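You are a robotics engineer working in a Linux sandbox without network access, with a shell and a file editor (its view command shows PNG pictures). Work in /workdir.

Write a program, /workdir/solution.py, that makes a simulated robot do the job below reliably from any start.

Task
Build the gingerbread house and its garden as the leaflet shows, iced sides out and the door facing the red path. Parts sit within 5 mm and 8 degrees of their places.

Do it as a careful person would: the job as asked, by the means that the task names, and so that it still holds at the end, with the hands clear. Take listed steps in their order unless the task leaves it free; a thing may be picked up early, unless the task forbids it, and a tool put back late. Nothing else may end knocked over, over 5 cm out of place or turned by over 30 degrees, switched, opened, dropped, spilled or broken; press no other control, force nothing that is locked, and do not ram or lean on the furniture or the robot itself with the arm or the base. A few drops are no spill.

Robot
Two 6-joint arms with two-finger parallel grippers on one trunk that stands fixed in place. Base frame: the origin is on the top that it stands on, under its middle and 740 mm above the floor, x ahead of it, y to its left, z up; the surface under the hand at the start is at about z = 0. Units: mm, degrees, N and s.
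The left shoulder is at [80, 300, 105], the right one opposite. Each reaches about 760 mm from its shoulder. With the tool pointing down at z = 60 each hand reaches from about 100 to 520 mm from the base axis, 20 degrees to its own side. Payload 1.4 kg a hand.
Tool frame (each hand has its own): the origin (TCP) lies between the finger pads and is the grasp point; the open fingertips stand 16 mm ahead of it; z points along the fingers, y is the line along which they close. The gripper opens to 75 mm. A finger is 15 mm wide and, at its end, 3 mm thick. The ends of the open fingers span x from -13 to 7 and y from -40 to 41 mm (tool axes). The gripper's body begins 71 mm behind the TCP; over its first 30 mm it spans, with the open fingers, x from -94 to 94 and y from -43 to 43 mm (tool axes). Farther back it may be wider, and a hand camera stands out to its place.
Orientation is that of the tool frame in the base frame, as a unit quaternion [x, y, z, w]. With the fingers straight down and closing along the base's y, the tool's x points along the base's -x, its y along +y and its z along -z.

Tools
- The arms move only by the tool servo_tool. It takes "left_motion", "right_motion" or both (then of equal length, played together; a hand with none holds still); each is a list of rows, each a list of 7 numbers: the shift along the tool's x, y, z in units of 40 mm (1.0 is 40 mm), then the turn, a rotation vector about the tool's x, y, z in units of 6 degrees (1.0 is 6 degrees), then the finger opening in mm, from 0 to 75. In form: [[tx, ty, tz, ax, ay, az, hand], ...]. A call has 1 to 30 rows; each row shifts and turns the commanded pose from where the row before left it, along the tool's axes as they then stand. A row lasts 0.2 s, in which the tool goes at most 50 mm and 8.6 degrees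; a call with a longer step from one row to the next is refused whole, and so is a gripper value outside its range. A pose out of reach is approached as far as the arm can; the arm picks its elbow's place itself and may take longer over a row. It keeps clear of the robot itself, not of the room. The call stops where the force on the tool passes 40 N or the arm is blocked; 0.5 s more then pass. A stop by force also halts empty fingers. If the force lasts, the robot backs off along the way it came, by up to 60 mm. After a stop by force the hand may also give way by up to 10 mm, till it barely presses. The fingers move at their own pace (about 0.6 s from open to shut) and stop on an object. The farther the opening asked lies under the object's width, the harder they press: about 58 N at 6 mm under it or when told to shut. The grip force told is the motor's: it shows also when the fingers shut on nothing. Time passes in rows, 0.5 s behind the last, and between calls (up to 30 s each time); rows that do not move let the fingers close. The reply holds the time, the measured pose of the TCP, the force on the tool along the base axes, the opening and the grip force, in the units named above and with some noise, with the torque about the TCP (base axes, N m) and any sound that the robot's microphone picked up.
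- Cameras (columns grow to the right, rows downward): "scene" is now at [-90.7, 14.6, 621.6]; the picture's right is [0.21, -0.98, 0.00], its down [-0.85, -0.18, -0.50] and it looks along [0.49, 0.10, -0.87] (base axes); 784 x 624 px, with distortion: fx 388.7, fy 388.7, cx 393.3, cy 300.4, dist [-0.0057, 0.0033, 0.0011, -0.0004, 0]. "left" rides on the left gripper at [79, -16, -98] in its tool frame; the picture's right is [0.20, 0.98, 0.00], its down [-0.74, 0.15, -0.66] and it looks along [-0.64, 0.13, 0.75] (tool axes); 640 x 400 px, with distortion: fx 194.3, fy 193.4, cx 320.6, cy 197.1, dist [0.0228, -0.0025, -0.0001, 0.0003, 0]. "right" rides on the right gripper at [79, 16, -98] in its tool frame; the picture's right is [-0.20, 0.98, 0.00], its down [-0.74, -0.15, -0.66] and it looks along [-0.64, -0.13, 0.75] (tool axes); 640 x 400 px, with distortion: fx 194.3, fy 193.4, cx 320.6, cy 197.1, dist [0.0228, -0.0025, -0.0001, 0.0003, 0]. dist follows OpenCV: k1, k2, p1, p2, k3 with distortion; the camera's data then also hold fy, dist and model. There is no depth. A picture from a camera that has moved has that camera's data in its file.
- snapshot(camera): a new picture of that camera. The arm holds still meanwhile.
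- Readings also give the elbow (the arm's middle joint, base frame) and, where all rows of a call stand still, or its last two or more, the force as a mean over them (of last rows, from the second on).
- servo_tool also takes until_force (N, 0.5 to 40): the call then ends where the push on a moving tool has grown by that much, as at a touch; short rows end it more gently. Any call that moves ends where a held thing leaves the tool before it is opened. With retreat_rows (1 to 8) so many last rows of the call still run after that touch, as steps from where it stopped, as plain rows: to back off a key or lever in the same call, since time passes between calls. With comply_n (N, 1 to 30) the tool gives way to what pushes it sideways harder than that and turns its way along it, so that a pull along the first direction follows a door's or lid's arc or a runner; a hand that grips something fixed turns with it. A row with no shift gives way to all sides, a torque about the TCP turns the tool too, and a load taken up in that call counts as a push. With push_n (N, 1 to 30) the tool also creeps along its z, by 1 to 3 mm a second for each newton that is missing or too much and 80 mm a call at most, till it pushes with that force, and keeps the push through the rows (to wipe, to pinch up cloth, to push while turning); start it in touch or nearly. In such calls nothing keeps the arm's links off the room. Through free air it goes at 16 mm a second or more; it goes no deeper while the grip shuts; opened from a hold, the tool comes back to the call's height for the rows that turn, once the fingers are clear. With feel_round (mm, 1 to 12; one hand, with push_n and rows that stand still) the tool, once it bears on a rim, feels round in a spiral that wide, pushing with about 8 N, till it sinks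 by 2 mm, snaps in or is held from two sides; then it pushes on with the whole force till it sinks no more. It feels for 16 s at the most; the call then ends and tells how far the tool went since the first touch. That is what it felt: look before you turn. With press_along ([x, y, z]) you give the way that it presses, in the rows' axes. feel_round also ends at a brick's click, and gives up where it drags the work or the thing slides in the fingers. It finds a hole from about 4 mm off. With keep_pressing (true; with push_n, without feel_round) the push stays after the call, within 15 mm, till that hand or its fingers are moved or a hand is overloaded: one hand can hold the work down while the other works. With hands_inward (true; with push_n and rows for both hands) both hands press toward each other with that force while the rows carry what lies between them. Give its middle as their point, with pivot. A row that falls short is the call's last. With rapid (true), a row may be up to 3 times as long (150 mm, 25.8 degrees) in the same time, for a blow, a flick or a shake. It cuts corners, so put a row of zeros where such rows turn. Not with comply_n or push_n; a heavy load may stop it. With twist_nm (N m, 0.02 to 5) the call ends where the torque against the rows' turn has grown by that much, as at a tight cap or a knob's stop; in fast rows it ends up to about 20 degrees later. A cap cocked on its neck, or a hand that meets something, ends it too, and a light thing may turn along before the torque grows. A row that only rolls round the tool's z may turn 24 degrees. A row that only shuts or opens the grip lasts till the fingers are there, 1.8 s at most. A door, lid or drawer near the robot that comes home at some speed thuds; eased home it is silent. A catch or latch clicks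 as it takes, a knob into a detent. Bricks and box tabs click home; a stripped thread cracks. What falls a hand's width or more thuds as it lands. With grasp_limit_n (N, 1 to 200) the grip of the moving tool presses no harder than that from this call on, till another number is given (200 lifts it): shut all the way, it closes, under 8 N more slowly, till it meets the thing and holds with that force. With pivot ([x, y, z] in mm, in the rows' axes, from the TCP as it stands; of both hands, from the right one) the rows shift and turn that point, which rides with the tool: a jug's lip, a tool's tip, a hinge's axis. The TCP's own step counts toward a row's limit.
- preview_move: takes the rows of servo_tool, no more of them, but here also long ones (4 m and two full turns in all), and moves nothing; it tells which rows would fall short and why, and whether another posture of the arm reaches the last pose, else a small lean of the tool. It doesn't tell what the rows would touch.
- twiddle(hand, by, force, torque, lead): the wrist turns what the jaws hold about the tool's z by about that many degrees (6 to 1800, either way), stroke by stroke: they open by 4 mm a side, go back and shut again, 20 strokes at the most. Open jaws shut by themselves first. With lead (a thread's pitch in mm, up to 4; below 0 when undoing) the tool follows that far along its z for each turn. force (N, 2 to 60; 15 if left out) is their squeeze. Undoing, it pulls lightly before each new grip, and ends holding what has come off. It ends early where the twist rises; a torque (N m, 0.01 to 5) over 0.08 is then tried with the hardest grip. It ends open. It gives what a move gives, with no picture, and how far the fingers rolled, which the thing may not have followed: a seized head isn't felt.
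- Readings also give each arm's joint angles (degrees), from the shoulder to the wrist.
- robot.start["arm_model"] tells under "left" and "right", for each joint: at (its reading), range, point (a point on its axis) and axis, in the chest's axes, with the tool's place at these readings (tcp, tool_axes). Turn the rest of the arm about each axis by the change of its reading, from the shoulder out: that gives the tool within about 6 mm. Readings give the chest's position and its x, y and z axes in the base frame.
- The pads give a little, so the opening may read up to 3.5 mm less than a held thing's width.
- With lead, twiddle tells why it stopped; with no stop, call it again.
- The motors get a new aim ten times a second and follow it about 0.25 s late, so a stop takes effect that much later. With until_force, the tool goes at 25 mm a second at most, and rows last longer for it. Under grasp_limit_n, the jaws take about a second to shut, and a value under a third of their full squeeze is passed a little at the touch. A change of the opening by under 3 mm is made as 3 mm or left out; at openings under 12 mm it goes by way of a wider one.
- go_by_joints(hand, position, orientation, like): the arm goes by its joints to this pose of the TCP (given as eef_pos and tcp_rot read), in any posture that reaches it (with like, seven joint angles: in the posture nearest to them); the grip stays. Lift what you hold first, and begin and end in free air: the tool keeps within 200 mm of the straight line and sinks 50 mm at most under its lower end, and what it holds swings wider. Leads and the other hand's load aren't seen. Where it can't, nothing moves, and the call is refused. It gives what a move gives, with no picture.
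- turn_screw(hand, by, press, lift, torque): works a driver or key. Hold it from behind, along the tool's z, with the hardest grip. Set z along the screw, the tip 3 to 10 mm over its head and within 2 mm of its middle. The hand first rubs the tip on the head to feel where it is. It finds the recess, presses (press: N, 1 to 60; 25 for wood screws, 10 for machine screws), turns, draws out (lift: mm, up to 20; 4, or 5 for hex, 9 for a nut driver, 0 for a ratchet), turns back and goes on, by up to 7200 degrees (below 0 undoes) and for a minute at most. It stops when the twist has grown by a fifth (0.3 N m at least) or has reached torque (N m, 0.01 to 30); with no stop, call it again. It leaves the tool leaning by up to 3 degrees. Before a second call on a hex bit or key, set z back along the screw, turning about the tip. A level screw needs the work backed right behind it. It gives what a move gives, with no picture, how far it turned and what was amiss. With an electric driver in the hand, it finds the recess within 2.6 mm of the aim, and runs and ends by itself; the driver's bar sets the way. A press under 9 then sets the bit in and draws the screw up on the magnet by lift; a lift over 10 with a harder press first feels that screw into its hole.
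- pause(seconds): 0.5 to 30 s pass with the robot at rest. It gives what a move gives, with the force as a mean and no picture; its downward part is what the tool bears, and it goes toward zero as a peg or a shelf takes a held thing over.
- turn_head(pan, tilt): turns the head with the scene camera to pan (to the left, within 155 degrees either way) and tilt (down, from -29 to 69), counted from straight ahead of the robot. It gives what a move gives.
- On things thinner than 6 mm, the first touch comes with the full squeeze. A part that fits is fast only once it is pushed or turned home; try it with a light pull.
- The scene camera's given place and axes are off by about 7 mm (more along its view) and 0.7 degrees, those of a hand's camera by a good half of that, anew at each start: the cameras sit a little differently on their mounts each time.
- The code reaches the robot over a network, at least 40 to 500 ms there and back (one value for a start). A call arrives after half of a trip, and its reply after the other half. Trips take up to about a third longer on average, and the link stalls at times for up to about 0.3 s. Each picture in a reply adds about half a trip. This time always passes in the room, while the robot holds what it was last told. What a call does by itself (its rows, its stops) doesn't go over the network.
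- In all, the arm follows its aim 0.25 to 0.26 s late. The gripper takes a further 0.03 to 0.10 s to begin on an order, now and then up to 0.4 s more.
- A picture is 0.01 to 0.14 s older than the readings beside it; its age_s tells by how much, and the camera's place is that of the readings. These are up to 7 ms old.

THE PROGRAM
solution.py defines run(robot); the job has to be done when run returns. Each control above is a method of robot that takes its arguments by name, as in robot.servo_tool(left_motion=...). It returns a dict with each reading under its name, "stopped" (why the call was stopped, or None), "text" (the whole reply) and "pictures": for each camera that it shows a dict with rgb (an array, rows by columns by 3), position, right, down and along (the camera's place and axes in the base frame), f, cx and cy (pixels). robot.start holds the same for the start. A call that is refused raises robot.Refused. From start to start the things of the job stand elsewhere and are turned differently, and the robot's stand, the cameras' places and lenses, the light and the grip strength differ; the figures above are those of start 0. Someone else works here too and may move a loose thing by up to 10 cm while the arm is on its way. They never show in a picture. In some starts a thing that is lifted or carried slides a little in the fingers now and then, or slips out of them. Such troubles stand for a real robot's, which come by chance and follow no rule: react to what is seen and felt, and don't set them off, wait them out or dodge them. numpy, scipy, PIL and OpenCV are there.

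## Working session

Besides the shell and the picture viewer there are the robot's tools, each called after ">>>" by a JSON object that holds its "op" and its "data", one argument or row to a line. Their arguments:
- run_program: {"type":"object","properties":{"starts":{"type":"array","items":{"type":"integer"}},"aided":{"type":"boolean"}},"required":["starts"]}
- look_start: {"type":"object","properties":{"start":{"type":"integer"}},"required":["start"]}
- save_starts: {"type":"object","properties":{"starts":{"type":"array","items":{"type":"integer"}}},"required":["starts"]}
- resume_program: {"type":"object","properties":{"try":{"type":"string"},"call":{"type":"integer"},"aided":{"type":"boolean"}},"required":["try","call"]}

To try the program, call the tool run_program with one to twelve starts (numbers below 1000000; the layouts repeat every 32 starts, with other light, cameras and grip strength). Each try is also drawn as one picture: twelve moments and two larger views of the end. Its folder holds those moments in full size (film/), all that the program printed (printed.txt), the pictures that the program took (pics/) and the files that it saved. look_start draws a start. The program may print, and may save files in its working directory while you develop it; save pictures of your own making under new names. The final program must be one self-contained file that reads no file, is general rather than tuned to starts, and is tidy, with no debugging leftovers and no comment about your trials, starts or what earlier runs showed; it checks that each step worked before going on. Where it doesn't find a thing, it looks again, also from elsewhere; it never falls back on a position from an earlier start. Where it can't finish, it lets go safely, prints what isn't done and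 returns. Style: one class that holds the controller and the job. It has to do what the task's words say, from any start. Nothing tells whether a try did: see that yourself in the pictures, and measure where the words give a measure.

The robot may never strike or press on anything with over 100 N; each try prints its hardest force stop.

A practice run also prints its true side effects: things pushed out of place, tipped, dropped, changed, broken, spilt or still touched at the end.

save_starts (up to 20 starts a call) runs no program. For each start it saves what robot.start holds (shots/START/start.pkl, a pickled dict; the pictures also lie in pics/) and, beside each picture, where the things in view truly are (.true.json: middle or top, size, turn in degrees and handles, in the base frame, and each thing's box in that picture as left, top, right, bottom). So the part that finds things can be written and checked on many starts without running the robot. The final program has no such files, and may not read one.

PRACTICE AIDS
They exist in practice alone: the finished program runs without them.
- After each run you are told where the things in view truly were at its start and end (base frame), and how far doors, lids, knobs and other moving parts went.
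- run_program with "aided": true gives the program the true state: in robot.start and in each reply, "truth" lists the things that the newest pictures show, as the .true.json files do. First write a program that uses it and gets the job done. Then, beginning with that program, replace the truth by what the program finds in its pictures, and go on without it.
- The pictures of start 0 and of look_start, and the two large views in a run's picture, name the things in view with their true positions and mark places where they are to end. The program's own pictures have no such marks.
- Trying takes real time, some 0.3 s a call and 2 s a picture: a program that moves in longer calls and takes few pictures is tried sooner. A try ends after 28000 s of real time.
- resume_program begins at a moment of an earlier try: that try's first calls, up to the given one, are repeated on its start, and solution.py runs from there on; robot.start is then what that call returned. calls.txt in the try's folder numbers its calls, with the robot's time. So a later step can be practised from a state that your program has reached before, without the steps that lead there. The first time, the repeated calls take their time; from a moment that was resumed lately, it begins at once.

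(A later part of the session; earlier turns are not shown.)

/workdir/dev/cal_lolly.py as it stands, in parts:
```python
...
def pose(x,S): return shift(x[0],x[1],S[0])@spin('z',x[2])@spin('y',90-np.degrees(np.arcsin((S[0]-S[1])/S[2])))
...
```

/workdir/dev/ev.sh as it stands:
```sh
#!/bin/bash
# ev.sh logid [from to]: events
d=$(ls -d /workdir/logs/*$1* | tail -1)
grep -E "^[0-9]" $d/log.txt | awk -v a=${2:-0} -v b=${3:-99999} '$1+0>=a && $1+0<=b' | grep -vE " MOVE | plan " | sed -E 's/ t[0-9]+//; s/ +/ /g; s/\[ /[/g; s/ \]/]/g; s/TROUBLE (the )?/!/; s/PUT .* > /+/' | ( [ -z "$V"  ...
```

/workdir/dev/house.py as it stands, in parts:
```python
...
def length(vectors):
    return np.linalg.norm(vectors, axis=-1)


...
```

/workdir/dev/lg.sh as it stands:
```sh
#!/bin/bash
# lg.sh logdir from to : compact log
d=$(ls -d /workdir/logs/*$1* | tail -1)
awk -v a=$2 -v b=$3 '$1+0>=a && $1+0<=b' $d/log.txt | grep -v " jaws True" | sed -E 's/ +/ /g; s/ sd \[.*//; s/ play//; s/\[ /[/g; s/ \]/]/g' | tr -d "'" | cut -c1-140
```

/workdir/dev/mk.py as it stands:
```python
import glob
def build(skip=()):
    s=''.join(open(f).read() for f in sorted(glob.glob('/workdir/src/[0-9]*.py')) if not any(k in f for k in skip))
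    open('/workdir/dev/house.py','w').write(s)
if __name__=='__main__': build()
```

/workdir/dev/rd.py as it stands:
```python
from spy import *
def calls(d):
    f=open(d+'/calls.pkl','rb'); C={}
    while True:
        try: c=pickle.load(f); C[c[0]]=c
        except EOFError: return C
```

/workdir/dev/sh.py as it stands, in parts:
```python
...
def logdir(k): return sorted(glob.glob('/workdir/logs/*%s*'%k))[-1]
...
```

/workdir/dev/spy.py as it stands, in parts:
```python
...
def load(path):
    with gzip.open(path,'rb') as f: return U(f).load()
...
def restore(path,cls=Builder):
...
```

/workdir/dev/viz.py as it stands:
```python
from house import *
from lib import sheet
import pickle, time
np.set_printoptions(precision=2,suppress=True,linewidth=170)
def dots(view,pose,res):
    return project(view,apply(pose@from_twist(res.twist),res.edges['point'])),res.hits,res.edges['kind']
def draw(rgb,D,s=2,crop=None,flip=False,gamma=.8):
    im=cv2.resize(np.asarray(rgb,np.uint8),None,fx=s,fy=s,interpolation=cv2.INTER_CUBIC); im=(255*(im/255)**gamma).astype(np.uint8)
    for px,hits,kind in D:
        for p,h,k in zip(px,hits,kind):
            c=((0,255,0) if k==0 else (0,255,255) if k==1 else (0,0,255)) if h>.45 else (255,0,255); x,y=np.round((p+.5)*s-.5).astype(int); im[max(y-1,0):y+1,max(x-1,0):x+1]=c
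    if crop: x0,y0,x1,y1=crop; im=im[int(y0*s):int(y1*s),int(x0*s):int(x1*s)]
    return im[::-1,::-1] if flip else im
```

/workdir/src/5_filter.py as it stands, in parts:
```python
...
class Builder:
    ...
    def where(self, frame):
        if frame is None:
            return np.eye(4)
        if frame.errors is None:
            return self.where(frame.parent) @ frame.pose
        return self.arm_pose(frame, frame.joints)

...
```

```bash
cd /workdir/dev; for k in 9456 9508 9523 9500 9492 9468 9472; do echo "== $k"; ./ev.sh $k | cut -c1-1900; done
```

```text
== 9456
; 93 +table; 94 gone roof [232.6 304.5 33.2]; 140 +back gable; 171 +left wall; 199 +right wall; 228 +back gable; 257 +front gable; 291 +tablex7; 669 !orange lollipop does not sit in its place; 718 +table; 791 +orange lollipopx2; 860 +table; 873 HEMMED left 13x3; 875 !left arm would meet the robot; 882 HEMMED left 13x2; 883 !no clear way for the left arm; 890 HEMMED left 14x2; 891 !no clear way for the left arm; 1075 !red lollipop does not go in; 1091 +table; 1176 !left arm stopped: stopped in row 3 (left hand): the force on the tool passed its limit at 42 N (the readings are from after the stop); the commanded pose is now the measured one; 1192 +table; 1343 !left arm cannot reach that farx2; 1369 +table; 1487 +red lollipopx2; 1616 !red lollipop does not sit in its place; 1658 +tablex2; 1776 !red lollipop does not sit in its place; 1807 +green gumdrop; 1836 +purple gumdrop; 1873 +yellow gumdrop; 1923 +left roof panel; 2001 END real 5998 cpu 498
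== 9508
; 92 +tablex2; 185 +front gable; 214 +left wall; 243 +right wall; 272 +back gable; 301 +front gable; 334 +table; 392 +orange lollipop; 414 !fingers missed the red lollipop; 446 +table; 492 +red lollipop; 520 +green gumdrop; 547 +purple gumdrop; 620 +yellow gumdrop; 812 !roof does not go in; 823 +table; 1021 !roof does not go in; 1037 +table; 1199 +left roof panel; 1383 !roof does not go in; 1400 +table; 1478 +right roof panel; 1502 +candy stick; 1530 +left lower tree half; 1558 +right lower tree half; 1584 +left upper tree half; 1610 +right upper tree half; 1660 +left fence; 1689 +right fence; 1733 +gingerbread man; 1733 CHECK; 1757 !back gable does not sit in its place; 1787 !back gable is not where it was seenx3; 1915 !cannot find the back gablex2; 2001 END real 5411 cpu 472
== 9523
; 103 !roof does not go inx3; 155 +table; 182 +back gable; 206 +left wall; 235 +right wall; 264 +front gable; 289 +back gable; 336 +front gable; 369 +table; 386 !left arm stopped: a pose was out of reach; 439 +orange lollipopx2; 510 +table; 580 +red lollipop; 673 !red lollipop does not sit in its place; 704 +table; 781 +red lollipopx2; 846 +green gumdrop; 880 +purple gumdrop; 926 +yellow gumdrop; 1128 !roof does not go in; 1144 +table; 1349 !roof does not go in; 1350 gone roof [179.6 69.1 49.7]; 1364 +table; 1578 !roof does not go in; 1595 +table; 1798 !roof does not go in; 1803 !left arm stopped: a pose was out of reach; 1805 HEMMED left -7x3; 1807 !left arm would meet the robot; 1807 END real 5405 cpu 468
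== 9500
; 92 !left arm stopped: stopped in row 10 (left hand): the force on the tool passed its limit at 40 N (the readings are from after the stop); the commanded pose is now the measured one; 119 +table; 160 +back gable; 184 +left wall; 211 +right wall; 239 +back gable; 268 +front gable; 305 +table; 399 !orange lollipop does not sit in its place; 445 !left arm cannot reach that far; 461 +table; 528 +orange lollipop; 547 !left arm stopped: a pose was out of reach; 553 !no way to take the red lollipop to its placex2; 558 gone yellow gumdrop [495. -84. 37.1]; 567 !no way to take the red lollipop to its place; 568 gone yellow gumdrop [499.1 -84.7 33.3]; 577 !no way to take the red lollipop to its place; 584 HEMMED left -12x3; 586 !left arm would meet the robot; 590 !no way to take the red lollipop to its placex2; 594 END real 2088 cpu 325
== 9492
; 94 +table; 144 +back gable; 173 +left wall; 201 +right wall; 227 +back gable; 255 +front gable; 289 +table; 438 !left arm cannot reach that far; 450 +table; 451 gone red lollipop [319.2 -284.1 13.5]; 523 +orange lollipop; 570 !orange lollipop does not sit in its place; 577 gone orange lollipop [409.8 281. 42.2]; 638 !left arm cannot reach that far; 651 +table; 771 +orange lollipop; 808 +table; 959 !red lollipop does not sit in its place; 999 +table; 1147 !left arm stopped: stopped in row 8 (left hand): the force on the tool passed its limit at 45 N (the readings are from after the stop); the commanded pose is now the measured one; 1164 +table; 1232 +red lollipop; 1246 !left arm cannot reach that farx2; 1280 +table; 1401 !red lollipop does not sit in its place; 1444 +table; 1520 !red lollipop does not sit in its place; 1567 +red lollipopx2; 1775 !green gumdrop does not sit in its place; 1811 +green gumdrop; 1839 +purple gumdrop;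 1878 +yellow gumdrop; 2001 END real 5165 cpu 562
== 9468
; 89 +table; 176 +front gable; 204 +left wall; 228 +right wall; 253 +back gable; 281 +front gable; 319 +table; 431 +orange lollipop; 447 !right arm cannot reach that farx2; 473 +table; 496 HEMMED left 19; 497 HEMMED left 18; 679 !red lollipop does not go in; 696 +table; 826 !left arm stopped: stopped in row 2 (left hand): the force on the tool passed its limit at 54 N (the readings are from after the stop); the commanded pose is now the measured one; 843 +table; 869 HEMMED left 21; 870 HEMMED left 20; 943 !red lollipop does not sit in its place; 978 +table; 1092 !left arm stopped: stopped in row 4 (left hand): the force on the tool passed its limit at 49 N (the readings are from after the stop); the commanded pose is now the measured one; 1107 +table; 1228 !left arm cannot reach that far; 1245 +table; 1252 !red lollipop is not where it was seen; 1380 !left arm cannot reach that far; 1396 +table; 1441 !left arm cannot reach that far; 1454 +table; 1514 +red lollipop; 1530 !green gumdrop does not sit in its place; 1530 END real 4208 cpu 390
== 9472
; 88 +table; 160 +front gable; 190 +left wall; 217 +right wall; 249 +front gable; 281 +back gable; 311 +front gable; 377 +orange lollipopx2; 460 +red lollipop; 546 !right arm cannot reach that farx2; 567 +table; 568 gone red lollipop [96.4 -130.7 33.]; 768 !red lollipop does not go in; 784 +table; 900 !left arm cannot reach that far; 916 +tablex2; 1097 +red lollipopx2; 1183 +green gumdrop; 1212 +purple gumdrop; 1246 +table; 1288 +yellow gumdrop; 1329 +left roof panel; 1513 !roof does not go in; 1528 +table; 1617 !right arm cannot reach that far; 1634 +table; 1684 +right roof panel; 1711 +candy stick; 1739 +left lower tree half; 1765 +right lower tree half; 1792 +left upper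 tree half; 1815 +right upper tree half; 1842 +left fence; 1870 +right fence; 1916 +gingerbread man; 1916 CHECK; 1930 END real 5795 cpu 441
```

```bash
cd /workdir/dev; echo 9500; ./lg.sh 9500 70 96 | grep -v "see .* board" | cut -c1-150 | tail -32; echo; ./lg.sh 9500 528 556 | cut -c1-150| grep -vE "see .* (board|tray)"
```

```text
9500
 70 see left roof True [n395 q0.78 e146 b-1,0, n395 q0.79 e148 b-1,0] d [-1. 1.6 -0.2 0.2 0.1 -0.4]
70 t137 plan roof left cost 23.6 spare 16 3.6s
 72 settle travel left 20 at [293. 144. 72.1] lag [0.7 0.8 0.1] F [-0.1 0.4 -1.] w 38.1 
 73 see left roof True [n367 q0.83 e154 b-0,0, n367 q0.83 e154 b-0,0] d [-1. 1. 0.1 0.2 0.1 0.1]
 74 settle glide left 12 at [292. 144.2 45.3] lag [-0.4 0.9 0.1] F [0.1 0.6 -0.9] w 38.1 
 75 see left roof True [n324 q0.87 e149 b-0,0, n322 q0.87 e150 b-1,0] d [-0.1 0.2 0.2 0. 0. 0.]
 76 settle glide left 9 at [292.3 144.3 45.] lag [-0.1 0.8 -0.2] F [-1.6 0.6 -0.5] w 38.1 
 77 grip pick left 1 at [292.2 143.9 45.] lag [-0.2 0.5 -0.2] F [-0.3 -0.5 1.] w 20.2 
 78 settle glide left 13 at [291.6 145. 63.6] lag [-0.7 1.6 -1.6] F [0.4 0.9 -0.3] w 20.2 
 79 see left roof True [n307 q0.86 e140 b-1,-0,-0, n307 q0.87 e143 b-1,-0,-0] d [0.4 -0.7 0.1 -0.4 -0.2 0.1]
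 82 settle travel left 31 at [134.6 79.9 46.3] lag [0.2 -0.1 0.5] F [-1.2 3. -2.8] w 20.2 
 83 see left roof True [n307 q0.88 e145 b-1,-0,-0, n303 q0.88 e142 b-0,-0,-0] d [0.1 -0.1 -0. 0. -0. -0.]
 84 settle glide left 11 at [134.7 78.2 33.8] lag [0.3 -2.1 3.] F [0.9 0.3 1.8] w 20.4 
 85 see left roof True [n310 q0.65 e76 b-1,-2,-1, n316 q0.86 e144 b-1,-0,-1] d [0.1 -0.7 0.2 -4.2 0.2 -0.9]
 86 settle glide left 11 at [134.3 76.8 33.1] lag [-0.1 -2.7 2.4] F [-0.2 -1.7 1.] w 20.7 
 87 see left roof True [n315 q0.38 e-7 b-1,-1,-0, n317 q0.84 e136 b-1,-0,-2] d [0.2 -0.7 -0.1 -3.8 -0.2 -4.3]
 88 settle glide left 12 at [134.4 76.7 33.4] lag [0. -2.1 2.6] F [0.6 1.1 3.2] w 20.7 
 89 see left roof True [n320 q0.30 e-33 b-0,-0,-0, n315 q0.83 e132 b-0,-0,-1] d [0.2 -0.6 -1.4 -3.7 -0.8 -6.1]
 90 settle glide left 13 at [133.3 77.9 34.1] lag [-1.4 -0. 2.] F [0.2 -1.3 1.3] w 21.1 
 91 settle glide left 12 at [132.6 78.6 34.] lag [0. 0. 0.] F [-0.5 -0.9 0.4] w 21.1 stopped in row 10 (left hand): the force on the tool pa
 92 settle glide left 18 at [135.4 80. 43.] lag [1.1 -0.1 -2.7] F [-0.3 -0.6 -0.8] w 19.6 
92 t192 TROUBLE the left arm stopped: stopped in row 10 (left hand): the force on the tool passed its limit at 40 N (the readings are from a
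 95 settle travel left 15 at [130.7 78.1 47.9] lag [0.4 -1.5 0.8] F [-0.3 -1.1 -1.1] w 19.6 
 96 see left roof True [n301 q0.22 e-55 b-1,-0,-0, n306 q0.87 e139 b-0,0,1] d [0.9 -0.1 -0.7 4.9 -3.5 -3.8]

 528 see left orange lollipop True [n93 q0.64 e18 b-3,-2, n96 q0.65 e20 b-2,-1] d [4.4 1.3 0.2 -0.4 3.3 -0.7]
528 t1104 PUT orange lollipop > orange lollipop [4.3 1.2 0.1 -0.4 3.4 -0.7]
529 t1104 MOVE red lollipop [83.9 -8.4 0.2]
 531 travel park left 18 at [220.1 485.5 224.4] lag [2. -0.4 -4.2] F [0.9 -0.3 -1.6] w 40.3 
 533 travel reaches right 23 at [104.5 -11.2 79.8] lag [4.2 1.2 3.1] F [1.3 -0.7 1.5] w 40.3 
 534 found red lollipop right [88.4 -2.3 6.9]
 536 travel reaches right 10 at [170.2 -109.5 100.2] lag [-1. 0.3 -2.5] F [-1.1 1.3 -0.7] w 40.3 
 537 see right red lollipop True [n82 q0.92 e42 b-0,-2, n78 q0.91 e39 b0,-1] d [0.6 -1.3 0.1 0. -0.3 1.2]
 539 travel reaches right 10 at [108.9 -26.8 91.8] lag [1.1 1.3 2.1] F [1.9 1.6 1.4] w 40.3 
 540 see right red lollipop True [n94 q0.88 e45 b0,-0, n92 q0.88 e44 b0,-0] d [0.5 -0.2 -0.4 0.2 0.3 1.2]
540 t1125 plan red lollipop left cost 62.7 spare 8 27.1s
 542 travel park right 24 at [214.5 -486.8 226.8] lag [1.5 2.7 -2.6] F [0.7 1. -2.3] w 40.3 
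 545 settle travel left 36 at [72.4 -4.9 52.6] lag [0.2 0.4 0.3] F [-0.5 -0.4 -1.] w 34.3 
 546 see left red lollipop True [n49 q0.72 e14 b-1,-2, n52 q0.76 e18 b-1,-1] d [0. -1.1 0.5 0.2 0.1 1.4]
 547 settle glide left 13 at [72.5 -6.6 45.8] lag [0. 0. 0.] F [2.6 -1.1 -0.5] w 34.3 
547 t1167 TROUBLE the left arm stopped: a pose was out of reach
548 t1167 MOVE red lollipop [87.8 -4.5 10.]
 550 travel park left 29 at [215.5 485.2 231.] lag [-2.7 -0.7 2.1] F [1.4 -0.7 2.9] w 34.3 
 552 travel reaches right 27 at [114. 44.3 89.8] lag [2.3 -1.3 2.3] F [-1. -5.9 -1.6] w 40.3 
 553 see right red lollipop True [n107 q0.84 e41 b0,-2, n105 q0.89 e51 b0,-1] d [-2.1 -3.6 1.2 2.3 -5. 1.]
553 t1182 TROUBLE no way to take the red lollipop to its place
554 t1182 MOVE red lollipop [87.2 -7.3 12.4]
 556 travel reaches right 12 at [129.3 -1.5 79.7] lag [0.4 1.3 -0.8] F [1.7 2.4 0.7] w 40.3 
```

```bash
cd /workdir/dev; python - <<'E'
from sh import *
d=logdir('9500'); C=calls(d)
print(C[547][3]['text'][:600])
print([t for t in C[537][3]['truth'] if 'lolli' in t['name']])
for n in range(1,12):
    for t in C[n][3].get('truth') or []:
        if 'red lolli' in t['name']: print(n,t['centre'],t['tilt'],t['yaw'])
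E
python sh.py 9500 83 89 537 540 crop="(0,0,640,400)" s=1.1 fit=0 pts=0; python - <<'E'
import pickle,glob,json
for s in range(16):
    out=[]
    seen={}
    for f in glob.glob('/workdir/shots/%d/pics/*.true.json'%s)+glob.glob('/workdir/shots/%d/*.true.json'%s):
        J=json.load(open(f)); J=J if isinstance(J,list) else J.get('things',J)
        for t in J:
            if any(k in t['name'] for k in('lolli','yellow','roof','snow')): seen[t['name']]=t.get('centre') or t.get('middle')
    print(s,{k.replace(' lollipop','L').replace(' gumdrop','G').replace(' panel',''):[int(x) for x in v[:2]] for k,v in sorted(seen.items())})
E
```

```text
t: 1167.0
left_eef_pos: [71.1, -1.2, 47.6]
left_tcp_rot: [-0.157, 0.943, 0.075, -0.285]
left_force: [2.6, -1.1, -0.5]
left_wrist_torque: [0.04, 0.05, 0.04]
left_gripper_width: 34.3
left_grip_force: 0.0
left_joint angles: [64.7, 23.6, 0.0, 107.2, 68.4, 61.0, 78.6]
left_elbow: [114.0, 186.1, 347.0]
left hand out of reach, approached as far as the arm can: row 2 (row 2: the arm would meet the robot's body; short by 7.0 mm and 1.0 degrees)
right_eef_pos: [217.1, -484.0, 222.7]
right_tcp_rot: [0.408, 0.875, -0.106, 0.236]
right_force: [0.0, 2.1, -2.2]
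right_wrist_torque: [-0.02, -0.08, -0.03]
right
[{'name': 'red lollipop', 'centre': [89.0, -2.0, 8.0], 'size': [25.0, 25.0, 68.0], 'yaw': -89.0, 'tilt': 81, 'foot_top_z': [-13.0, 29.0]}]
1 [113.0, 7.0, 8.0] 81 -85.0
2 [113.0, 7.0, 8.0] 81 -85.0
3 [113.0, 7.0, 8.0] 81 -85.0
4 [113.0, 7.0, 8.0] 81 -85.0
5 [113.0, 7.0, 8.0] 81 -85.0
6 [113.0, 7.0, 8.0] 81 -85.0
7 [113.0, 7.0, 8.0] 81 -85.0
8 [113.0, 7.0, 8.0] 81 -85.0
9 [113.0, 7.0, 8.0] 81 -85.0
10 [113.0, 7.0, 8.0] 81 -85.0
11 [113.0, 7.0, 8.0] 81 -85.0
0 {'redL': [171, -137], 'roof': [261, 616], 'snow board': [360, 160]}
1 {'redL': [427, -279], 'roof': [216, 613], 'snow board': [308, 167]}
2 {'redL': [490, -634], 'roof': [234, 312], 'snow board': [327, -120]}
3 {'redL': [553, -143], 'roof': [224, 536], 'snow board': [345, 160]}
4 {'redL': [343, -648], 'roof': [249, 255], 'snow board': [353, -136]}
5 {'redL': [291, -731], 'roof': [206, 96], 'snow board': [356, -233]}
6 {'redL': [393, -367], 'roof': [257, 163], 'snow board': [317, 120]}
7 {'redL': [113, 7], 'roof': [229, 643], 'snow board': [341, 159]}
8 {'redL': [327, -276], 'roof': [167, 522], 'snow board': [337, 169]}
9 {'redL': [182, -147], 'roof': [181, 482], 'snow board': [330, 153]}
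10 {'redL': [577, -153], 'roof': [206, 601], 'snow board': [339, 171]}
11 {'redL': [424, -266], 'roof': [206, 559], 'snow board': [332, 150]}
12 {'redL': [543, -119], 'roof': [220, 578], 'snow board': [335, 164]}
13 {'redL': [408, -642], 'roof': [205, 306], 'snow board': [348, -148]}
14 {'redL': [534, -502], 'roof': [229, 180], 'snow board': [335, -143]}
15 {'redL': [186, -520], 'roof': [252, 310], 'snow board': [309, -149]}
```

View /tmp/v.png

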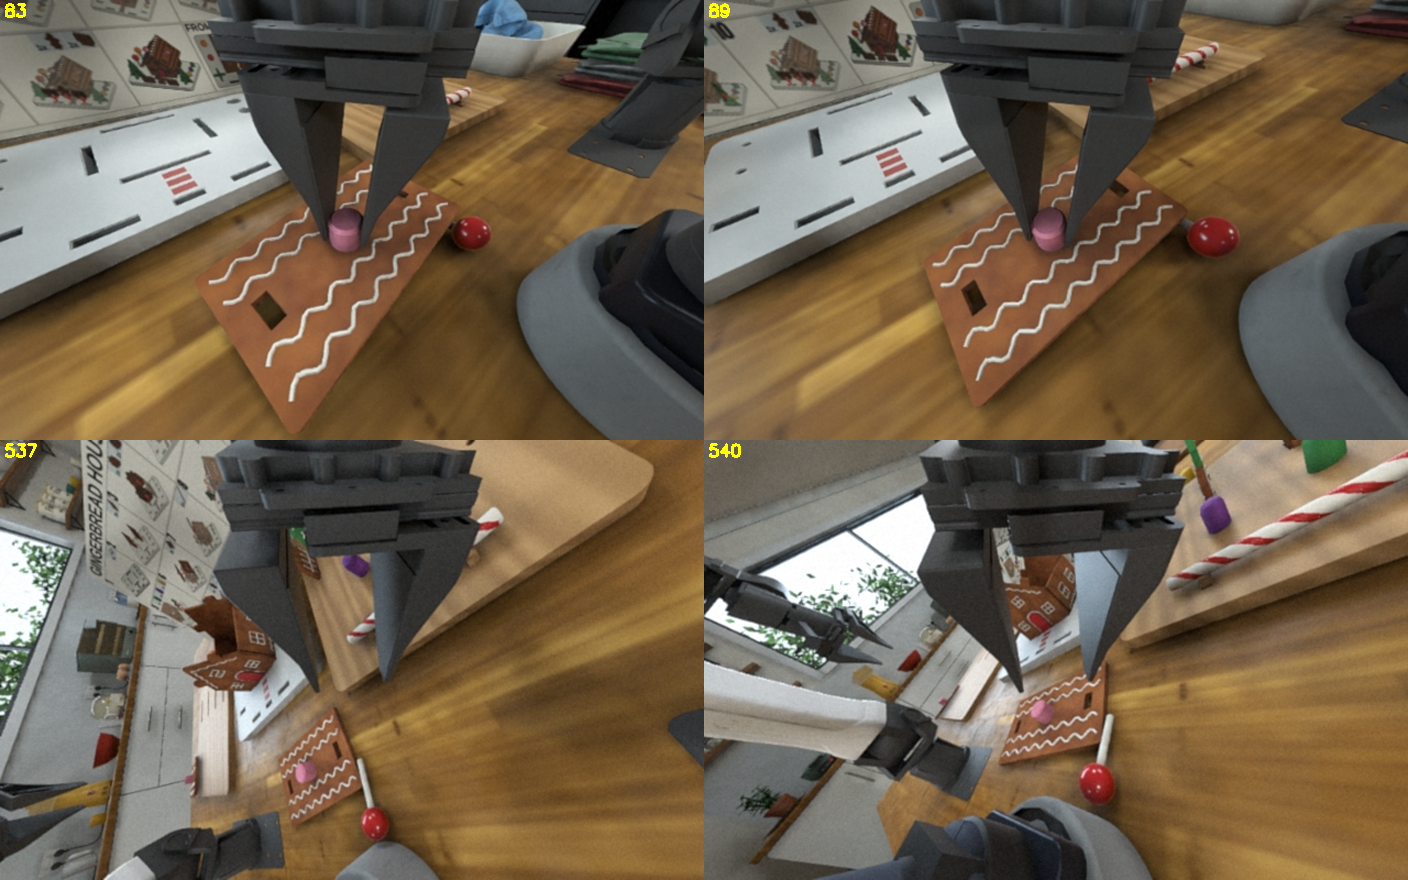

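```bash
cd /workdir/dev; cat t7.py; cat par.sh; ./lg.sh 9468 432 474 | cut -c1-150| grep -vE "see .* (board|tray)"; ./lg.sh 9468 1514 1531 | cut -c1-150| grep -vE "see .* (board|tray)"
```

```text
import mk; mk.build()
from viz import *
import json,sys,traceback,os,re
L=pickle.load(open('layouts.pkl','rb'))
class Fake:
    def __init__(s,st): s.start=st; s.rows=0; s.calls=0
class Sim(Builder):
    def play(s,arm,path,**k):
        P=tool_pose(arm.side,np.vstack([arm.command,path])); S=inverse(P[:-1])@P[1:]
        assert length(S[:,:3,3]).max()<50 and Rotation.from_matrix(S[:,:3,:3]).magnitude().max()<8.6*DEGREE,(length(S[:,:3,3]).max(),Rotation.from_matrix(S[:,:3,:3]).magnitude().max()/DEGREE)
        arm.parked=False; arm.command=arm.joints=path[-1]; s.robot.rows+=len(path); s.robot.calls+=1
        arm.width=arm.opening if arm.opening>4 else s.gw; arm.squeeze=15
    def permitted(s,arm,path): return s.self_gap(arm,path).min()>-3
    def dismiss(s,a): a.witness=False
    def face(s,*a,**k): return False
    def route(s,arm,goal,berth):
        s.dbg=(arm.command.round(),goal.round(),s.arm_clearance(arm,np.array([arm.command,goal])),arm.held and arm.held.name); r=super().route(arm,goal,berth); s.dbg=''; return r
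    def look(s,*a): return True
    def inspect(s,p): pass
    def review(s): pass
    def watch(s,*a): return [True]
    def note_setback(s,part,e): part.setbacks+=1; part.berth+=7*isinstance(e,Hemmed); s.line+='\n  !%s %s\n'%(e,getattr(s,'dbg','')); s.dbg=''; s.nerr+=1
    def plan(s,part,seat,direct=True):
        t=time.time(); r=super().plan(part,seat,direct); s.gw=r.grasp.width; s.info=(r.arm.name[0] if r.spare>10 else r.arm.name[0].upper(),r.cost,time.time()-t); return r
    def take(s,arm,part,g):
        s.t0=np.degrees(np.arccos(-s.where(arm)[2,2]*.99999)); super().take(arm,part,g)
    def release(s,arm,part,place):
        s.line+='%s:%s%.0f(%.0f>%.0f)%s '%(part.name.replace(' ','')[:7],*s.info[:2],s.t0,np.degrees(np.arccos(-s.where(arm)[2,2]*.99999)),'' if any(place is x for x in s.seats) else '~'+getattr(place,'name','T')[:7]); s.pt+=s.info[2]
        super().release(arm,part,place)
def make(s):
    st=pickle.load(open(f'../shots/{s}/start.pkl','rb')); b=Sim(Fake(st)); T=L[s]; b.line=''; b.pt=0; b.nerr=0
    def flat(W,z): return shift(W[0,3],W[1,3],z)@spin('z',to_twist(W)[5]/DEGREE)
    for t,(n,W,f) in zip(b.tops,T): b.reset(t,None,flat(W,18 if n=='board' else 16),ON_TABLE); t.found=True
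    for p in b.parts: p.found=p.parent is not None
    b.surroundings=[(SHAPES[form],b.where(b.trays['tray'])@pose) for form,pose in SURROUNDINGS.items()]
    for (n,W,f),p in zip(T[-5:],b.parts[-5:]):
        if not f: W=b.resting_places(p,1,p.kind.rests)[0].pose
        for _ in range(30):
            H=apply(W,p.shape.hull); G=b.ground(H)
            if 'roof' in n or G.min()==G.max(): break
            W=shift(*unit((H[G==G.min()].mean(0)-H[G==G.max()].mean(0))*[1,1,0]))@W
        H=apply(W,p.shape.hull); W=shift(0,0,-(H[:,2]-b.ground(H)).min())@W
        b.reset(p,None,W,ON_TABLE); p.found=True
    for a in b.arms.values(): b.glide(a,shift(-15,0,45)@b.where(a)@spin('y',-15))
    return b
if __name__=='__main__':
  for s in map(int,sys.argv[1:]):
    b=make(s); t0=time.time()
    for seat in b.seats:
        seat.tries=14
        try: b.fill(seat)
        except Trouble as e:
            b.line+='\n  !!%s: %s %s\n'%(seat.name,e,getattr(b,'dbg',''))
            p=[p for p in b.parts if p.name==seat.form and not b.is_placed(p)][0]
            for a in b.arms.values(): p=a.held or p; a.held=None; a.command=a.joints=PARK*[a.side,1,1,1,1,1]
            b.reset(p,b.board,seat.pose,IN_SLOT); seat.part=p; p.station=seat
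    if os.environ.get('Q'): b.line=' '.join(w for w in re.sub(r'\(array.*','',b.line).replace('\n','').split(' ') if not re.match(r'\w+:[lrLR](\d|1\d|2[0-4])\([^~]*$',w)); b.line=re.sub(r'(![^!:]*?)(\s*\1)+',r'\1 xN',re.sub(' +',' ',b.line)); b.line=re.sub(r'\(\d+>\d+\)','',b.line); print(s,b.line,[x.name for x in b.seats if not x.part],'%.0fs'%(time.time()-t0),flush=True); continue
    print(s,b.line,'\n  rows',b.robot.rows,'calls',b.robot.calls,'time %.0f plan %.0f'%(time.time()-t0,b.pt),flush=True)
#!/bin/bash
# par.sh script "args1" "args2"
export OMP_NUM_THREADS=1 OPENBLAS_NUM_THREADS=1
cd /workdir/dev; (python $1 $2 > a.txt 2>&1 &  sleep 1; python $1 $3 > b.txt 2>&1; wait); cat a.txt b.txt
432 t794 MOVE red lollipop [574.4 -153.9 9.8]
 434 travel park left 15 at [213.7 476.8 217.7] lag [2.8 -1.1 -4.3] F [0.2 0.2 -0.7] w 40.3 
 436 travel reaches right 17 at [589.1 -174.5 94.6] lag [-2.3 -3.1 3.9] F [-10.5 -1.6 -2.5] w 40.1 
 437 found red lollipop right [576.6 -153. 4.7]
 439 travel reaches right 13 at [545.8 -168.4 95.4] lag [0.5 -0.3 -5.9] F [4.7 2.3 1.4] w 40.1 
 440 see right red lollipop True [n103 q0.85 e45 b0,-2, n76 q0.90 e37 b1,-1] d [-0.2 -2.9 0.3 -0.2 1. 0.3]
 442 travel reaches right 23 at [541.8 -154.3 91.3] lag [-1.5 1.6 2.1] F [-6.9 -0.3 -2.] w 40.1 
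 443 see right red lollipop True [n105 q0.82 e43 b-0,-1, n105 q0.82 e44 b-0,-0] d [0.4 -0.4 1. 0. -0.1 0.4]
443 t814 plan red lollipop right cost 44.1 spare 8 48.4s
 446 settle travel right 32 at [591.9 -154.4 50.6] lag [-0.6 0.3 -1.2] F [-2.9 -1.5 -0.9] w 34.2 
 447 see right red lollipop True [n106 q0.77 e38 b-1,-0, n103 q0.86 e47 b-0,-1] d [-1.4 2.7 1.3 -0.9 -0.5 0.9]
447 t844 TROUBLE the right arm cannot reach that far
448 t844 MOVE red lollipop [576. -155.5 9.3]
 450 travel reaches right 29 at [549. -146. 89.9] lag [1. 1.5 -5.1] F [6.7 1.5 0.5] w 34.2 
 451 see right red lollipop True [n112 q0.87 e52 b0,-1, n112 q0.86 e52 b0,-1] d [-0.6 0.5 0.6 0.9 0.7 -0.3]
451 t852 plan red lollipop right cost 43.1 spare 8 45.1s
 454 settle travel right 36 at [593.7 -154.7 53.2] lag [0.6 0.1 0.9] F [3.3 0.5 0.8] w 34.2 
 455 see right red lollipop True [n106 q0.85 e47 b-0,-1, n107 q0.86 e49 b0,-1] d [-1. 0.5 -0.5 -0.1 -0.1 0.1]
 456 settle glide right 15 at [593.2 -153.9 22.8] lag [0.4 1.2 1.6] F [8.4 2.8 2.5] w 34.2 
 457 see right red lollipop True [n102 q0.84 e44 b0,-1, n102 q0.83 e44 b-0,-0] d [-0.3 0.6 0.7 -0.1 0.1 0.4]
 458 settle glide right 9 at [593.8 -154.3 22.6] lag [0.4 0.9 0.9] F [-2.1 -1.2 1.] w 34.2 
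 459 grip pick right 1 at [593.8 -154.5 22.1] lag [0.4 0.7 0.5] F [-5.1 -2.2 0.] w 21.9 
459 t895 TROUBLE the right arm cannot reach that far
 460 see right red lollipop True [n96 q0.79 e37 b0,-1,1, n93 q0.80 e37 b-1,0,1] d [0.3 -0. -0.1 3. 1.1 -2.5]
 463 settle travel right 54 at [132.4 -104.3 39.5] lag [-0.5 -0.5 -1.4] F [-0.2 0.9 -1.2] w 21.9 
 464 see right red lollipop True [n98 q0.69 e28 b-0,-1,1, n94 q0.77 e35 b-1,-0,1] d [-0.3 0.3 -0.3 0.4 0.6 -1.1]
 465 settle glide right 10 at [132.8 -103.8 26.] lag [0.3 -0.4 0.2] F [1. -0.9 0.2] w 21.9 
 466 see right red lollipop True [n97 q0.63 e21 b-0,-1,1, n96 q0.64 e21 b-2,0,1] d [-0.1 0.1 -0.1 0.1 0.1 -0.5]
 467 settle glide right 9 at [132.4 -103.5 25.8] lag [0. -0.2 0.1] F [-0.1 -1.3 -0.2] w 21.9 
 468 see right red lollipop True [n97 q0.63 e22 b-1,-1,1, n97 q0.63 e21 b-2,1,1] d [-0.1 0.1 -0.1 0.3 0.2 -0.8]
 469 settle glide right 12 at [132.2 -103.2 20.2] lag [-0.1 -0.1 0.5] F [0.9 -0.7 -0.3] w 21.9 
 470 see right red lollipop True [n92 q0.69 e26 b-1,-1,1, n89 q0.71 e27 b-1,-0,0] d [-0. -0. 0. 0.1 0.1 -0.5]
 470 height [-0.2] of 0 [0.3 -1. -0.8 0.1 0.3 -0.6]
 470 release red lollipop table err [0.3 -1. -0.8 0.1 0.3 -0.6]
 471 grip release right 1 at [132.7 -103.3 20.2] lag [0.4 -0.2 0.4] F [0. -0.1 0.1] w 28.9 
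 472 grip release right 1 at [132.1 -103.1 20.2] lag [-0.2 -0. 0.4] F [0.5 -0.2 0.5] w 32.0 
 473 settle glide right 13 at [132.4 -102.9 52.5] lag [0.1 0.2 0.1] F [-0.8 -0.1 -0.6] w 32.0 
473 t923 PUT red lollipop > table [0.3 -1. -0.8 0.1 0.3 -0.6]
474 t923 MOVE red lollipop [147.5 -92.8 8.5]
 1514 see left red lollipop True [n93 q0.72 e26 b-3,-1, n90 q0.51 e6 b-4,-1] d [0.9 -2. 0.9 4.1 -0.8 0.]
1514 t2691 PUT red lollipop > red lollipop [0.9 -2.1 0.8 4. -0.8 0.1]
1515 t2691 MOVE green gumdrop [302.2 -169.2 31.1]
1515 t2691 plan green gumdrop right cost 10.1 spare 16 0.7s
 1517 travel park left 17 at [211.5 477.9 218.6] lag [2.1 1. -3.8] F [0. -0.7 -1.7] w 39.8 
 1519 settle travel right 23 at [295.2 -177.6 78.8] lag [-7.5 -7.4 5.4] F [0.6 0.5 -0.7] w 34.9 
 1520 see right green gumdrop False [n43 q0.04 e-16 b0,0, n43 q0.04 e-16 b0,0] d [-0. -0. 0. 0. 0. -0.]
 1521 see right green gumdrop False [n44 q0.03 e-16 b0,0, n45 q0.05 e-17 b1,1] d [-0. -0. -0. 0. 0. 0.]
 1523 travel reaches right 14 at [259. -210.1 132.1] lag [-4.2 -3.1 5.] F [2.4 0.5 3.5] w 34.9 
 1524 see right green gumdrop False [n51 q0.03 e-19 b-0,-0, n52 q0.04 e-19 b-0,0] d [0. -0. 0. 0. -0. 0.]
 1526 travel reaches right 7 at [270. -229.2 93.] lag [-3.9 -4.2 6.4] F [-0.5 1.5 2.1] w 34.9 
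 1527 see right green gumdrop False [n50 q0.02 e-19 b0,0, n50 q0.03 e-19 b-0,0] d [0. 0. -0. 0. 0. 0.]
 1529 travel reaches right 4 at [275.1 -199.9 87.8] lag [-8.7 -6.2 -1.2] F [-0.7 -3.3 -2.] w 34.9 
 1530 see right green gumdrop False [n52 q0.02 e-20 b0,0, n53 q0.03 e-21 b0,0] d [0. 0. -0. 0. 0. 0.]
1530 t2713 TROUBLE the green gumdrop does not sit in its place
1530 t2713 END real 4208 cpu 390
```

```bash
cd /workdir/dev; python - <<'E'
from sh import *
for k in ('9468','9492'):
    d=logdir(k); C=calls(d); last=None
    for n in sorted(C):
        for t in C[n][3].get('truth') or []:
            if 'green gum' in t['name']:
                c=(t['centre'],t['tilt'])
                if last is None or length(np.subtract(c[0],last[0]))>2: print(k,n,c,'prev seen',pn if last else None)
                last=c; pn=n
E
grep -E "play .* right " ../logs/*9468/log.txt | awk '{print $1,$3,$4,$6,$0}' | sed -E 's/ +/ /g' | awk '$1>440' | sed -E 's/^([0-9]+ \w+ \w+ [0-9]+) .* lag (\[[^]]*\]).*/\1 \2/' | grep -E "^[0-9]+ (dismiss|travel park|settle)" | tr '\n' ';' | cut -c1-2500
```

```text
9492 95 ([305.0, -167.0, 31.0], 0) prev seen None
446 settle travel 32 [-0.6 0.3 -1.2];454 settle travel 36 [0.6 0.1 0.9];456 settle glide 15 [0.4 1.2 1.6];458 settle glide 9 [0.4 0.9 0.9];463 settle travel 54 [-0.5 -0.5 -1.4];465 settle glide 10 [ 0.3 -0.4 0.2];467 settle glide 9 [ 0. -0.2 0.1];469 settle glide 12 [-0.1 -0.1 0.5];473 settle glide 13 [0.1 0.2 0.1];485 travel park 18 [ 0.9 2.5 -3.4];570 dismiss insert 30 [ 1.3 -2.1 1.1];640 dismiss insert 23 [ 1.4 -1.8 1.8];678 dismiss insert 26 [ 1.4 -2.1 1.5];711 travel park 22 [-0.2 0.4 -2.7];793 dismiss insert 29 [ 0.9 -1.6 0.7];825 dismiss insert 25 [-5.1 -3. 7.1];858 travel park 27 [-8.8 -1.5 1.2];930 dismiss insert 22 [-4.5 -2.2 6.8];1065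 dismiss insert 28 [-5. -3.2 7.2];1091 dismiss insert 28 [-8.8 -7.9 7.8];1197 dismiss insert 28 [-6.3 -6.6 8. ];1227 dismiss insert 28 [-8.9 -6.4 7.9];1345 dismiss insert 27 [-8.5 -8.1 7.7];1379 dismiss insert 25 [-6.4 -8.5 8.7];1440 dismiss insert 24 [-6.6 -5.8 8.2];1510 dismiss insert 24 [-6. -7.2 8.9];1519 settle travel 23 [-7.5 -7.4 5.4];
```

```bash
cd /workdir/dev; python sh.py 9468 1520 1524 crop="(0,0,640,400)" s=1.1 fit=0 pts=1; cp /tmp/v.png /tmp/v1.png; ./lg.sh 9492 1755 1800 | cut -c1-150| grep -vE "see .* (board|tray)" | head -30;  python sh.py 9492 1766 1769 crop="(0,0,640,400)" s=1.1 fit=0 pts=1; python -c "
import cv2,numpy as np; cv2.imwrite('/tmp/v.png',np.vstack([cv2.imread('/tmp/v1.png'),cv2.imread('/tmp/v.png')]))"
```

```text
 1755 dismiss insert right 26 at [203.1 -483.6 224.7] lag [-0.7 -2.2 1.9] F [2.4 0. 2.3] w 40.0 
 1755 release red lollipop red lollipop err [0.6 -1. 0.1 -0.2 0.5 0.5]
 1756 grip release left 1 at [347.2 272.5 68.4] lag [0.6 -0.7 1.1] F [-1.6 -0.6 -0.5] w 28.8 
 1757 grip release left 1 at [347.1 272.2 68.5] lag [0.5 -1.1 1.1] F [-0.4 0. -0.7] w 39.7 
 1758 settle glide left 14 at [347.5 272.8 104.3] lag [0.8 -0.2 0.6] F [-0.2 0.2 -0.6] w 39.7 
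 1759 see left red lollipop True [n96 q0.65 e23 b-1,-1, n93 q0.66 e24 b-1,-0] d [-0.3 -0.2 -0.6 -0.3 -0.4 -0.9]
1759 t3108 PUT red lollipop > red lollipop [-0.3 -0.2 -0.6 -0.3 -0.4 -0.9]
1760 t3108 MOVE green gumdrop [294.2 -173.4 30.5]
1760 t3108 plan green gumdrop right cost 10.8 spare 16 0.8s
 1762 travel park left 13 at [214.9 479.6 224.8] lag [1.1 -1.7 -0.3] F [-0.7 -1.5 -3.1] w 39.7 
 1764 settle travel right 26 at [289.5 -175.7 73.6] lag [-0.5 1.1 0.6] F [-0.5 0.2 -1.] w 34.2 
 1765 see right green gumdrop False [n49 q0.03 e-18 b0,0, n49 q0.03 e-18 b-0,-0] d [0. 0. -0. -0. 0. -0.]
 1766 see right green gumdrop False [n49 q0.04 e-18 b-0,-0, n49 q0.04 e-18 b-0,-0] d [-0. 0. 0. -0. 0. -0.]
 1768 travel reaches right 11 at [298.4 -222.4 99.3] lag [1.5 0.6 1.4] F [2.6 0.2 1.8] w 34.2 
 1769 see right green gumdrop False [n53 q0.05 e-19 b-0,-0, n53 q0.05 e-19 b-0,-0] d [-0. 0. -0. 0. -0. 0.]
 1771 travel reaches right 9 at [279.8 -171.8 116.2] lag [0.3 1.8 0.2] F [-1.3 -0.7 -2.5] w 34.2 
 1772 see right green gumdrop False [n53 q0.03 e-20 b-0,-0, n53 q0.03 e-20 b-0,-0] d [-0. 0. -0. -0. -0. 0.]
 1774 travel reaches right 7 at [247.8 -142.3 105.7] lag [0.2 1. 0.7] F [-1.5 -1.4 -1.8] w 34.2 
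 1775 see right green gumdrop False [n50 q0.01 e-19 b0,0, n50 q0.02 e-19 b-0,-0] d [0. 0. -0. 0. -0. -0.]
1775 t3130 TROUBLE the green gumdrop does not sit in its place
 1776 found green gumdrop scene [259.8 -234.7 30.8]
1776 t3130 MOVE green gumdrop [259.8 -234.7 30.8]
 1778 travel reaches right 5 at [265.9 -201.7 88.3] lag [-0.6 0.3 0.8] F [-2.2 0.6 -1.5] w 34.2 
 1779 found green gumdrop right [261.2 -231. 31.5]
 1781 travel reaches right 24 at [269.4 -270. 100.4] lag [0.4 2.5 3.4] F [0.8 -1.4 2.2] w 34.2 
 1782 see right green gumdrop True [n50 q0.97 e28 b-0,-0, n50 q0.97 e28 b-0,-0] d [0.3 -0.4 -0.8 0.6 1.3 -1.2]
 1784 travel reaches right 13 at [311.3 -191.3 93.3] lag [-0.4 0.7 2.3] F [-2.6 -2.7 -1.6] w 34.2 
 1785 see right green gumdrop True [n50 q0.97 e28 b0,-1, n50 q0.97 e28 b0,-0] d [0.9 1.2 -0.2 0.2 0. 0.]
1785 t3145 plan green gumdrop right cost 11.3 spare 16 0.8s
 1787 settle travel right 18 at [254.8 -228. 73.7] lag [-0.3 0.5 0.8] F [0.5 -0.4 -0.8] w 34.2 
```

View /tmp/v.png

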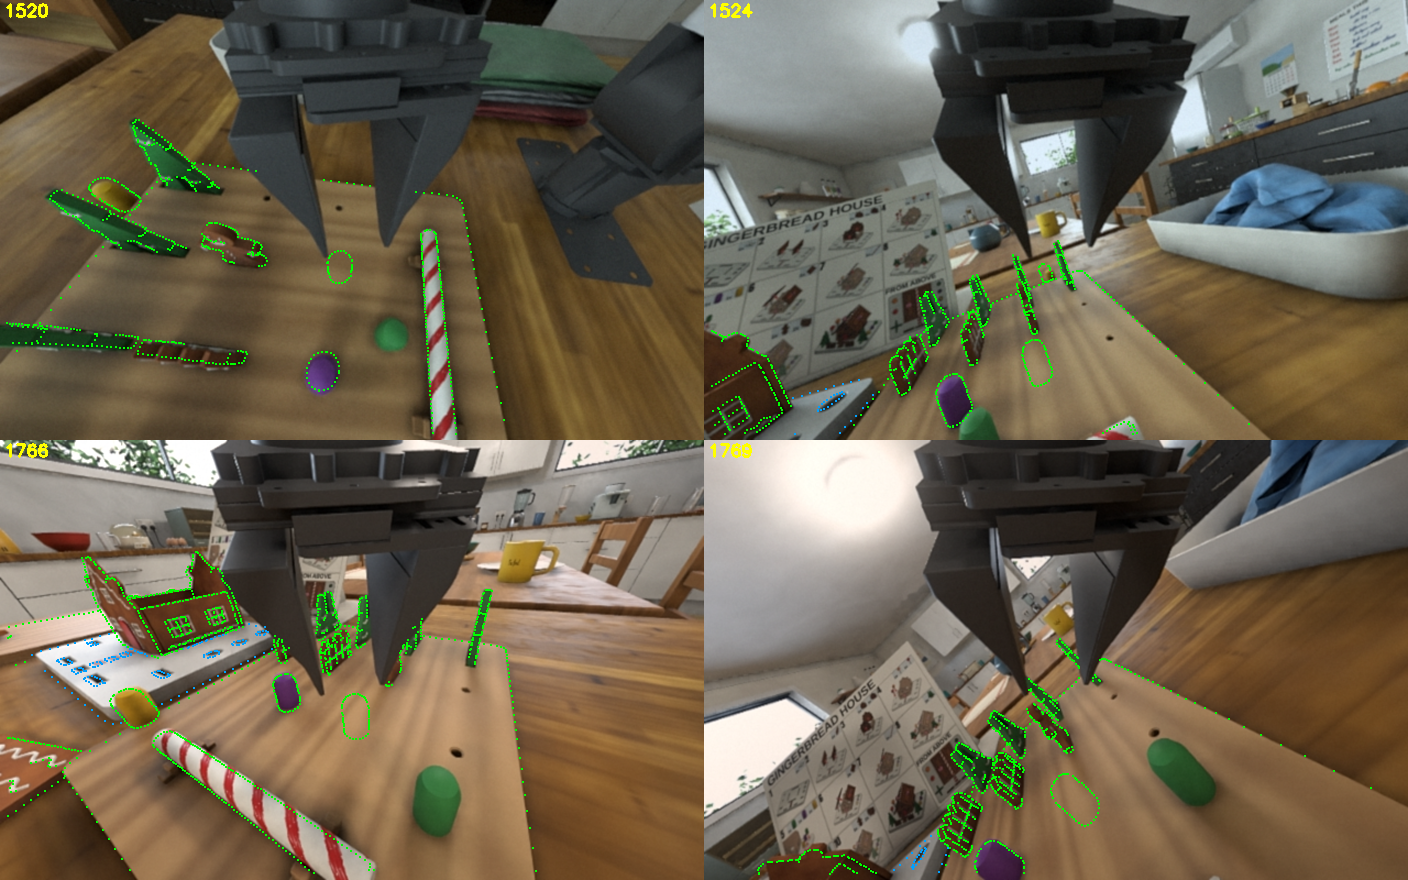

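```bash
cd /workdir/dev; python - <<'E'
from sh import *
for k in ('9492','9468','9472'):
    d=logdir(k); C=calls(d)
    print(k,[ (t['name'],t['centre'],t['yaw']) for t in C[3][3]['truth'] if 'board' in t['name'] or 'tray' in t['name']])
    for f in sorted(glob.glob(d+'/m*.gz'))[::5]:
        b=restore(f); g=[p for p in b.parts if p.name=='green gumdrop'][0]
        print(f[-7:-3],tw(b.where(b.board)),tw(b.where(b.trays['tray'])),g.pose[:3,3],b.arms['left'].errors[24:27],b.arms['right'].errors[24:27])
E
```

```text
9492 [('snow board', [337.0, 169.0, 9.0], -90.0)]
0059 [331.2 164.   18.2  -0.    0.   -1.1] [ 335.7 -142.5   16.    -0.     0.    -1. ] [-39.6 -31.9  14.5] [-0.9  0.1  0.3] [ 0.2 -1.5 -0. ]
0228 [330.6 164.9  18.2  -0.    0.1  -1.1] [ 335.7 -141.9   16.    -0.     0.    -1. ] [-39.6 -31.9  14.5] [-1.   0.6  0.5] [ 0.2 -1.3  0. ]
0581 [330.7 165.7  18.    0.    0.1  -1.3] [ 334.7 -142.2   16.    -0.     0.    -1. ] [-39.6 -31.6  14.5] [-1.2  0.8  1.7] [-0.2 -2.3 -0.1]
1000 [328.8 164.9  18.5   0.2   0.3  -1.3] [ 334.3 -142.5   16.1   -0.     0.    -1.1] [-39.7 -31.5  14.5] [-1.  -0.6  1.4] [-0.4 -2.5  0.1]
1445 [329.8 165.5  18.5   0.2   0.3  -1.1] [ 334.8 -142.3   16.1   -0.     0.    -1. ] [-39.9 -31.8  14.5] [-1.1 -0.6  1. ] [-0.6 -2.9  0.3]
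1812 [328.4 164.6  18.6   0.2   0.3  -1.4] [ 334.3 -142.    16.2   -0.1    0.    -1.1] [  82.8 -109.6    2.5] [-1.  -0.6  1.1] [-0.7 -3.2 -1.2]
9468 [('snow board', [339.0, 171.0, 9.0], -103.0)]
0059 [334.3 170.5  18.2  -0.1   0.  -12.9] [ 342.4 -137.3   15.9    0.     0.     0.1] [-39.4 -32.   14.8] [ 3.2 -2.4  0.3] [-4.4 -2.6 -0.7]
0254 [334.4 171.3  18.   -0.    0.  -12.9] [ 342.  -137.2   15.9    0.     0.     0.1] [-39.4 -32.   14.9] [ 3.2 -2.   0.6] [-4.3 -3.  -0.6]
0474 [333.8 170.7  18.2  -0.    0.  -12.9] [ 341.7 -137.2   16.    -0.     0.     0. ] [-39.5 -31.9  14.9] [ 2.8 -1.8  1.5] [-4.7 -3.4 -0.6]
1108 [333.1 170.5  18.4   0.1   0.1 -13.3] [ 341.7 -136.9   16.2   -0.     0.    -0. ] [-39.5 -31.9  14.9] [ 3.2 -2.5  0.9] [-5.1 -3.3  2.9]
1515 [333.8 170.2  18.5   0.1   0.1 -13. ] [ 341.7 -137.3   16.2   -0.     0.    -0. ] [-39.5 -31.9  14.9] [ 3.  -2.7  0.2] [-5.2 -3.4  2.9]
9472 [('snow board', [353.0, -136.0, 9.0], -90.0)]
0059 [ 353.  -135.    17.9    0.     0.     0.6] [ 349.6 -436.1   16.    -0.     0.     0.8] [-40.7 -32.   14.5] [-0.7 -0.2  0.3] [-2.1 -0.9  0.9]
0250 [ 351.8 -134.7   18.     0.     0.     0.7] [ 349.  -436.    15.9   -0.     0.     0.7] [-40.7 -32.   14.5] [-0.6  0.5 -0.2] [-2.5 -1.5  0.9]
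0461 [ 351.6 -135.    18.    -0.1   -0.     0.5] [ 349.  -436.8   15.9   -0.1    0.     0.7] [-40.7 -32.1  14.5] [-1.   2.5 -0.2] [-2.3 -2.4  1. ]
1098 [ 350.5 -133.9   18.3   -0.     0.2    0.3] [ 349.  -436.8   16.    -0.     0.1    0.6] [-40.8 -32.   14.5] [-0.8  2.2  0.9] [-1.5 -2.4  1.3]
1289 [ 352.  -134.8   18.5   -0.2    0.2    0.6] [ 349.1 -437.4   16.1   -0.     0.1    0.5] [  83.2 -109.2    2.9] [-1.1  1.9  0.6] [-1.4 -2.2  1.8]
1712 [ 351.8 -135.9   18.4   -0.3    0.1    0.4] [ 349.5 -437.4   16.    -0.     0.1    0.6] [  83.2 -109.2    2.9] [-1.1  1.8 -0.2] [-2.  -2.2  2.1]
1843 [ 351.9 -135.9   18.3   -0.3    0.     0.4] [ 351.  -436.3   15.8   -0.     0.1    1. ] [  83.2 -109.2    2.9] [-1.1  1.9 -0.4] [-2.1 -2.2  1.8]
```

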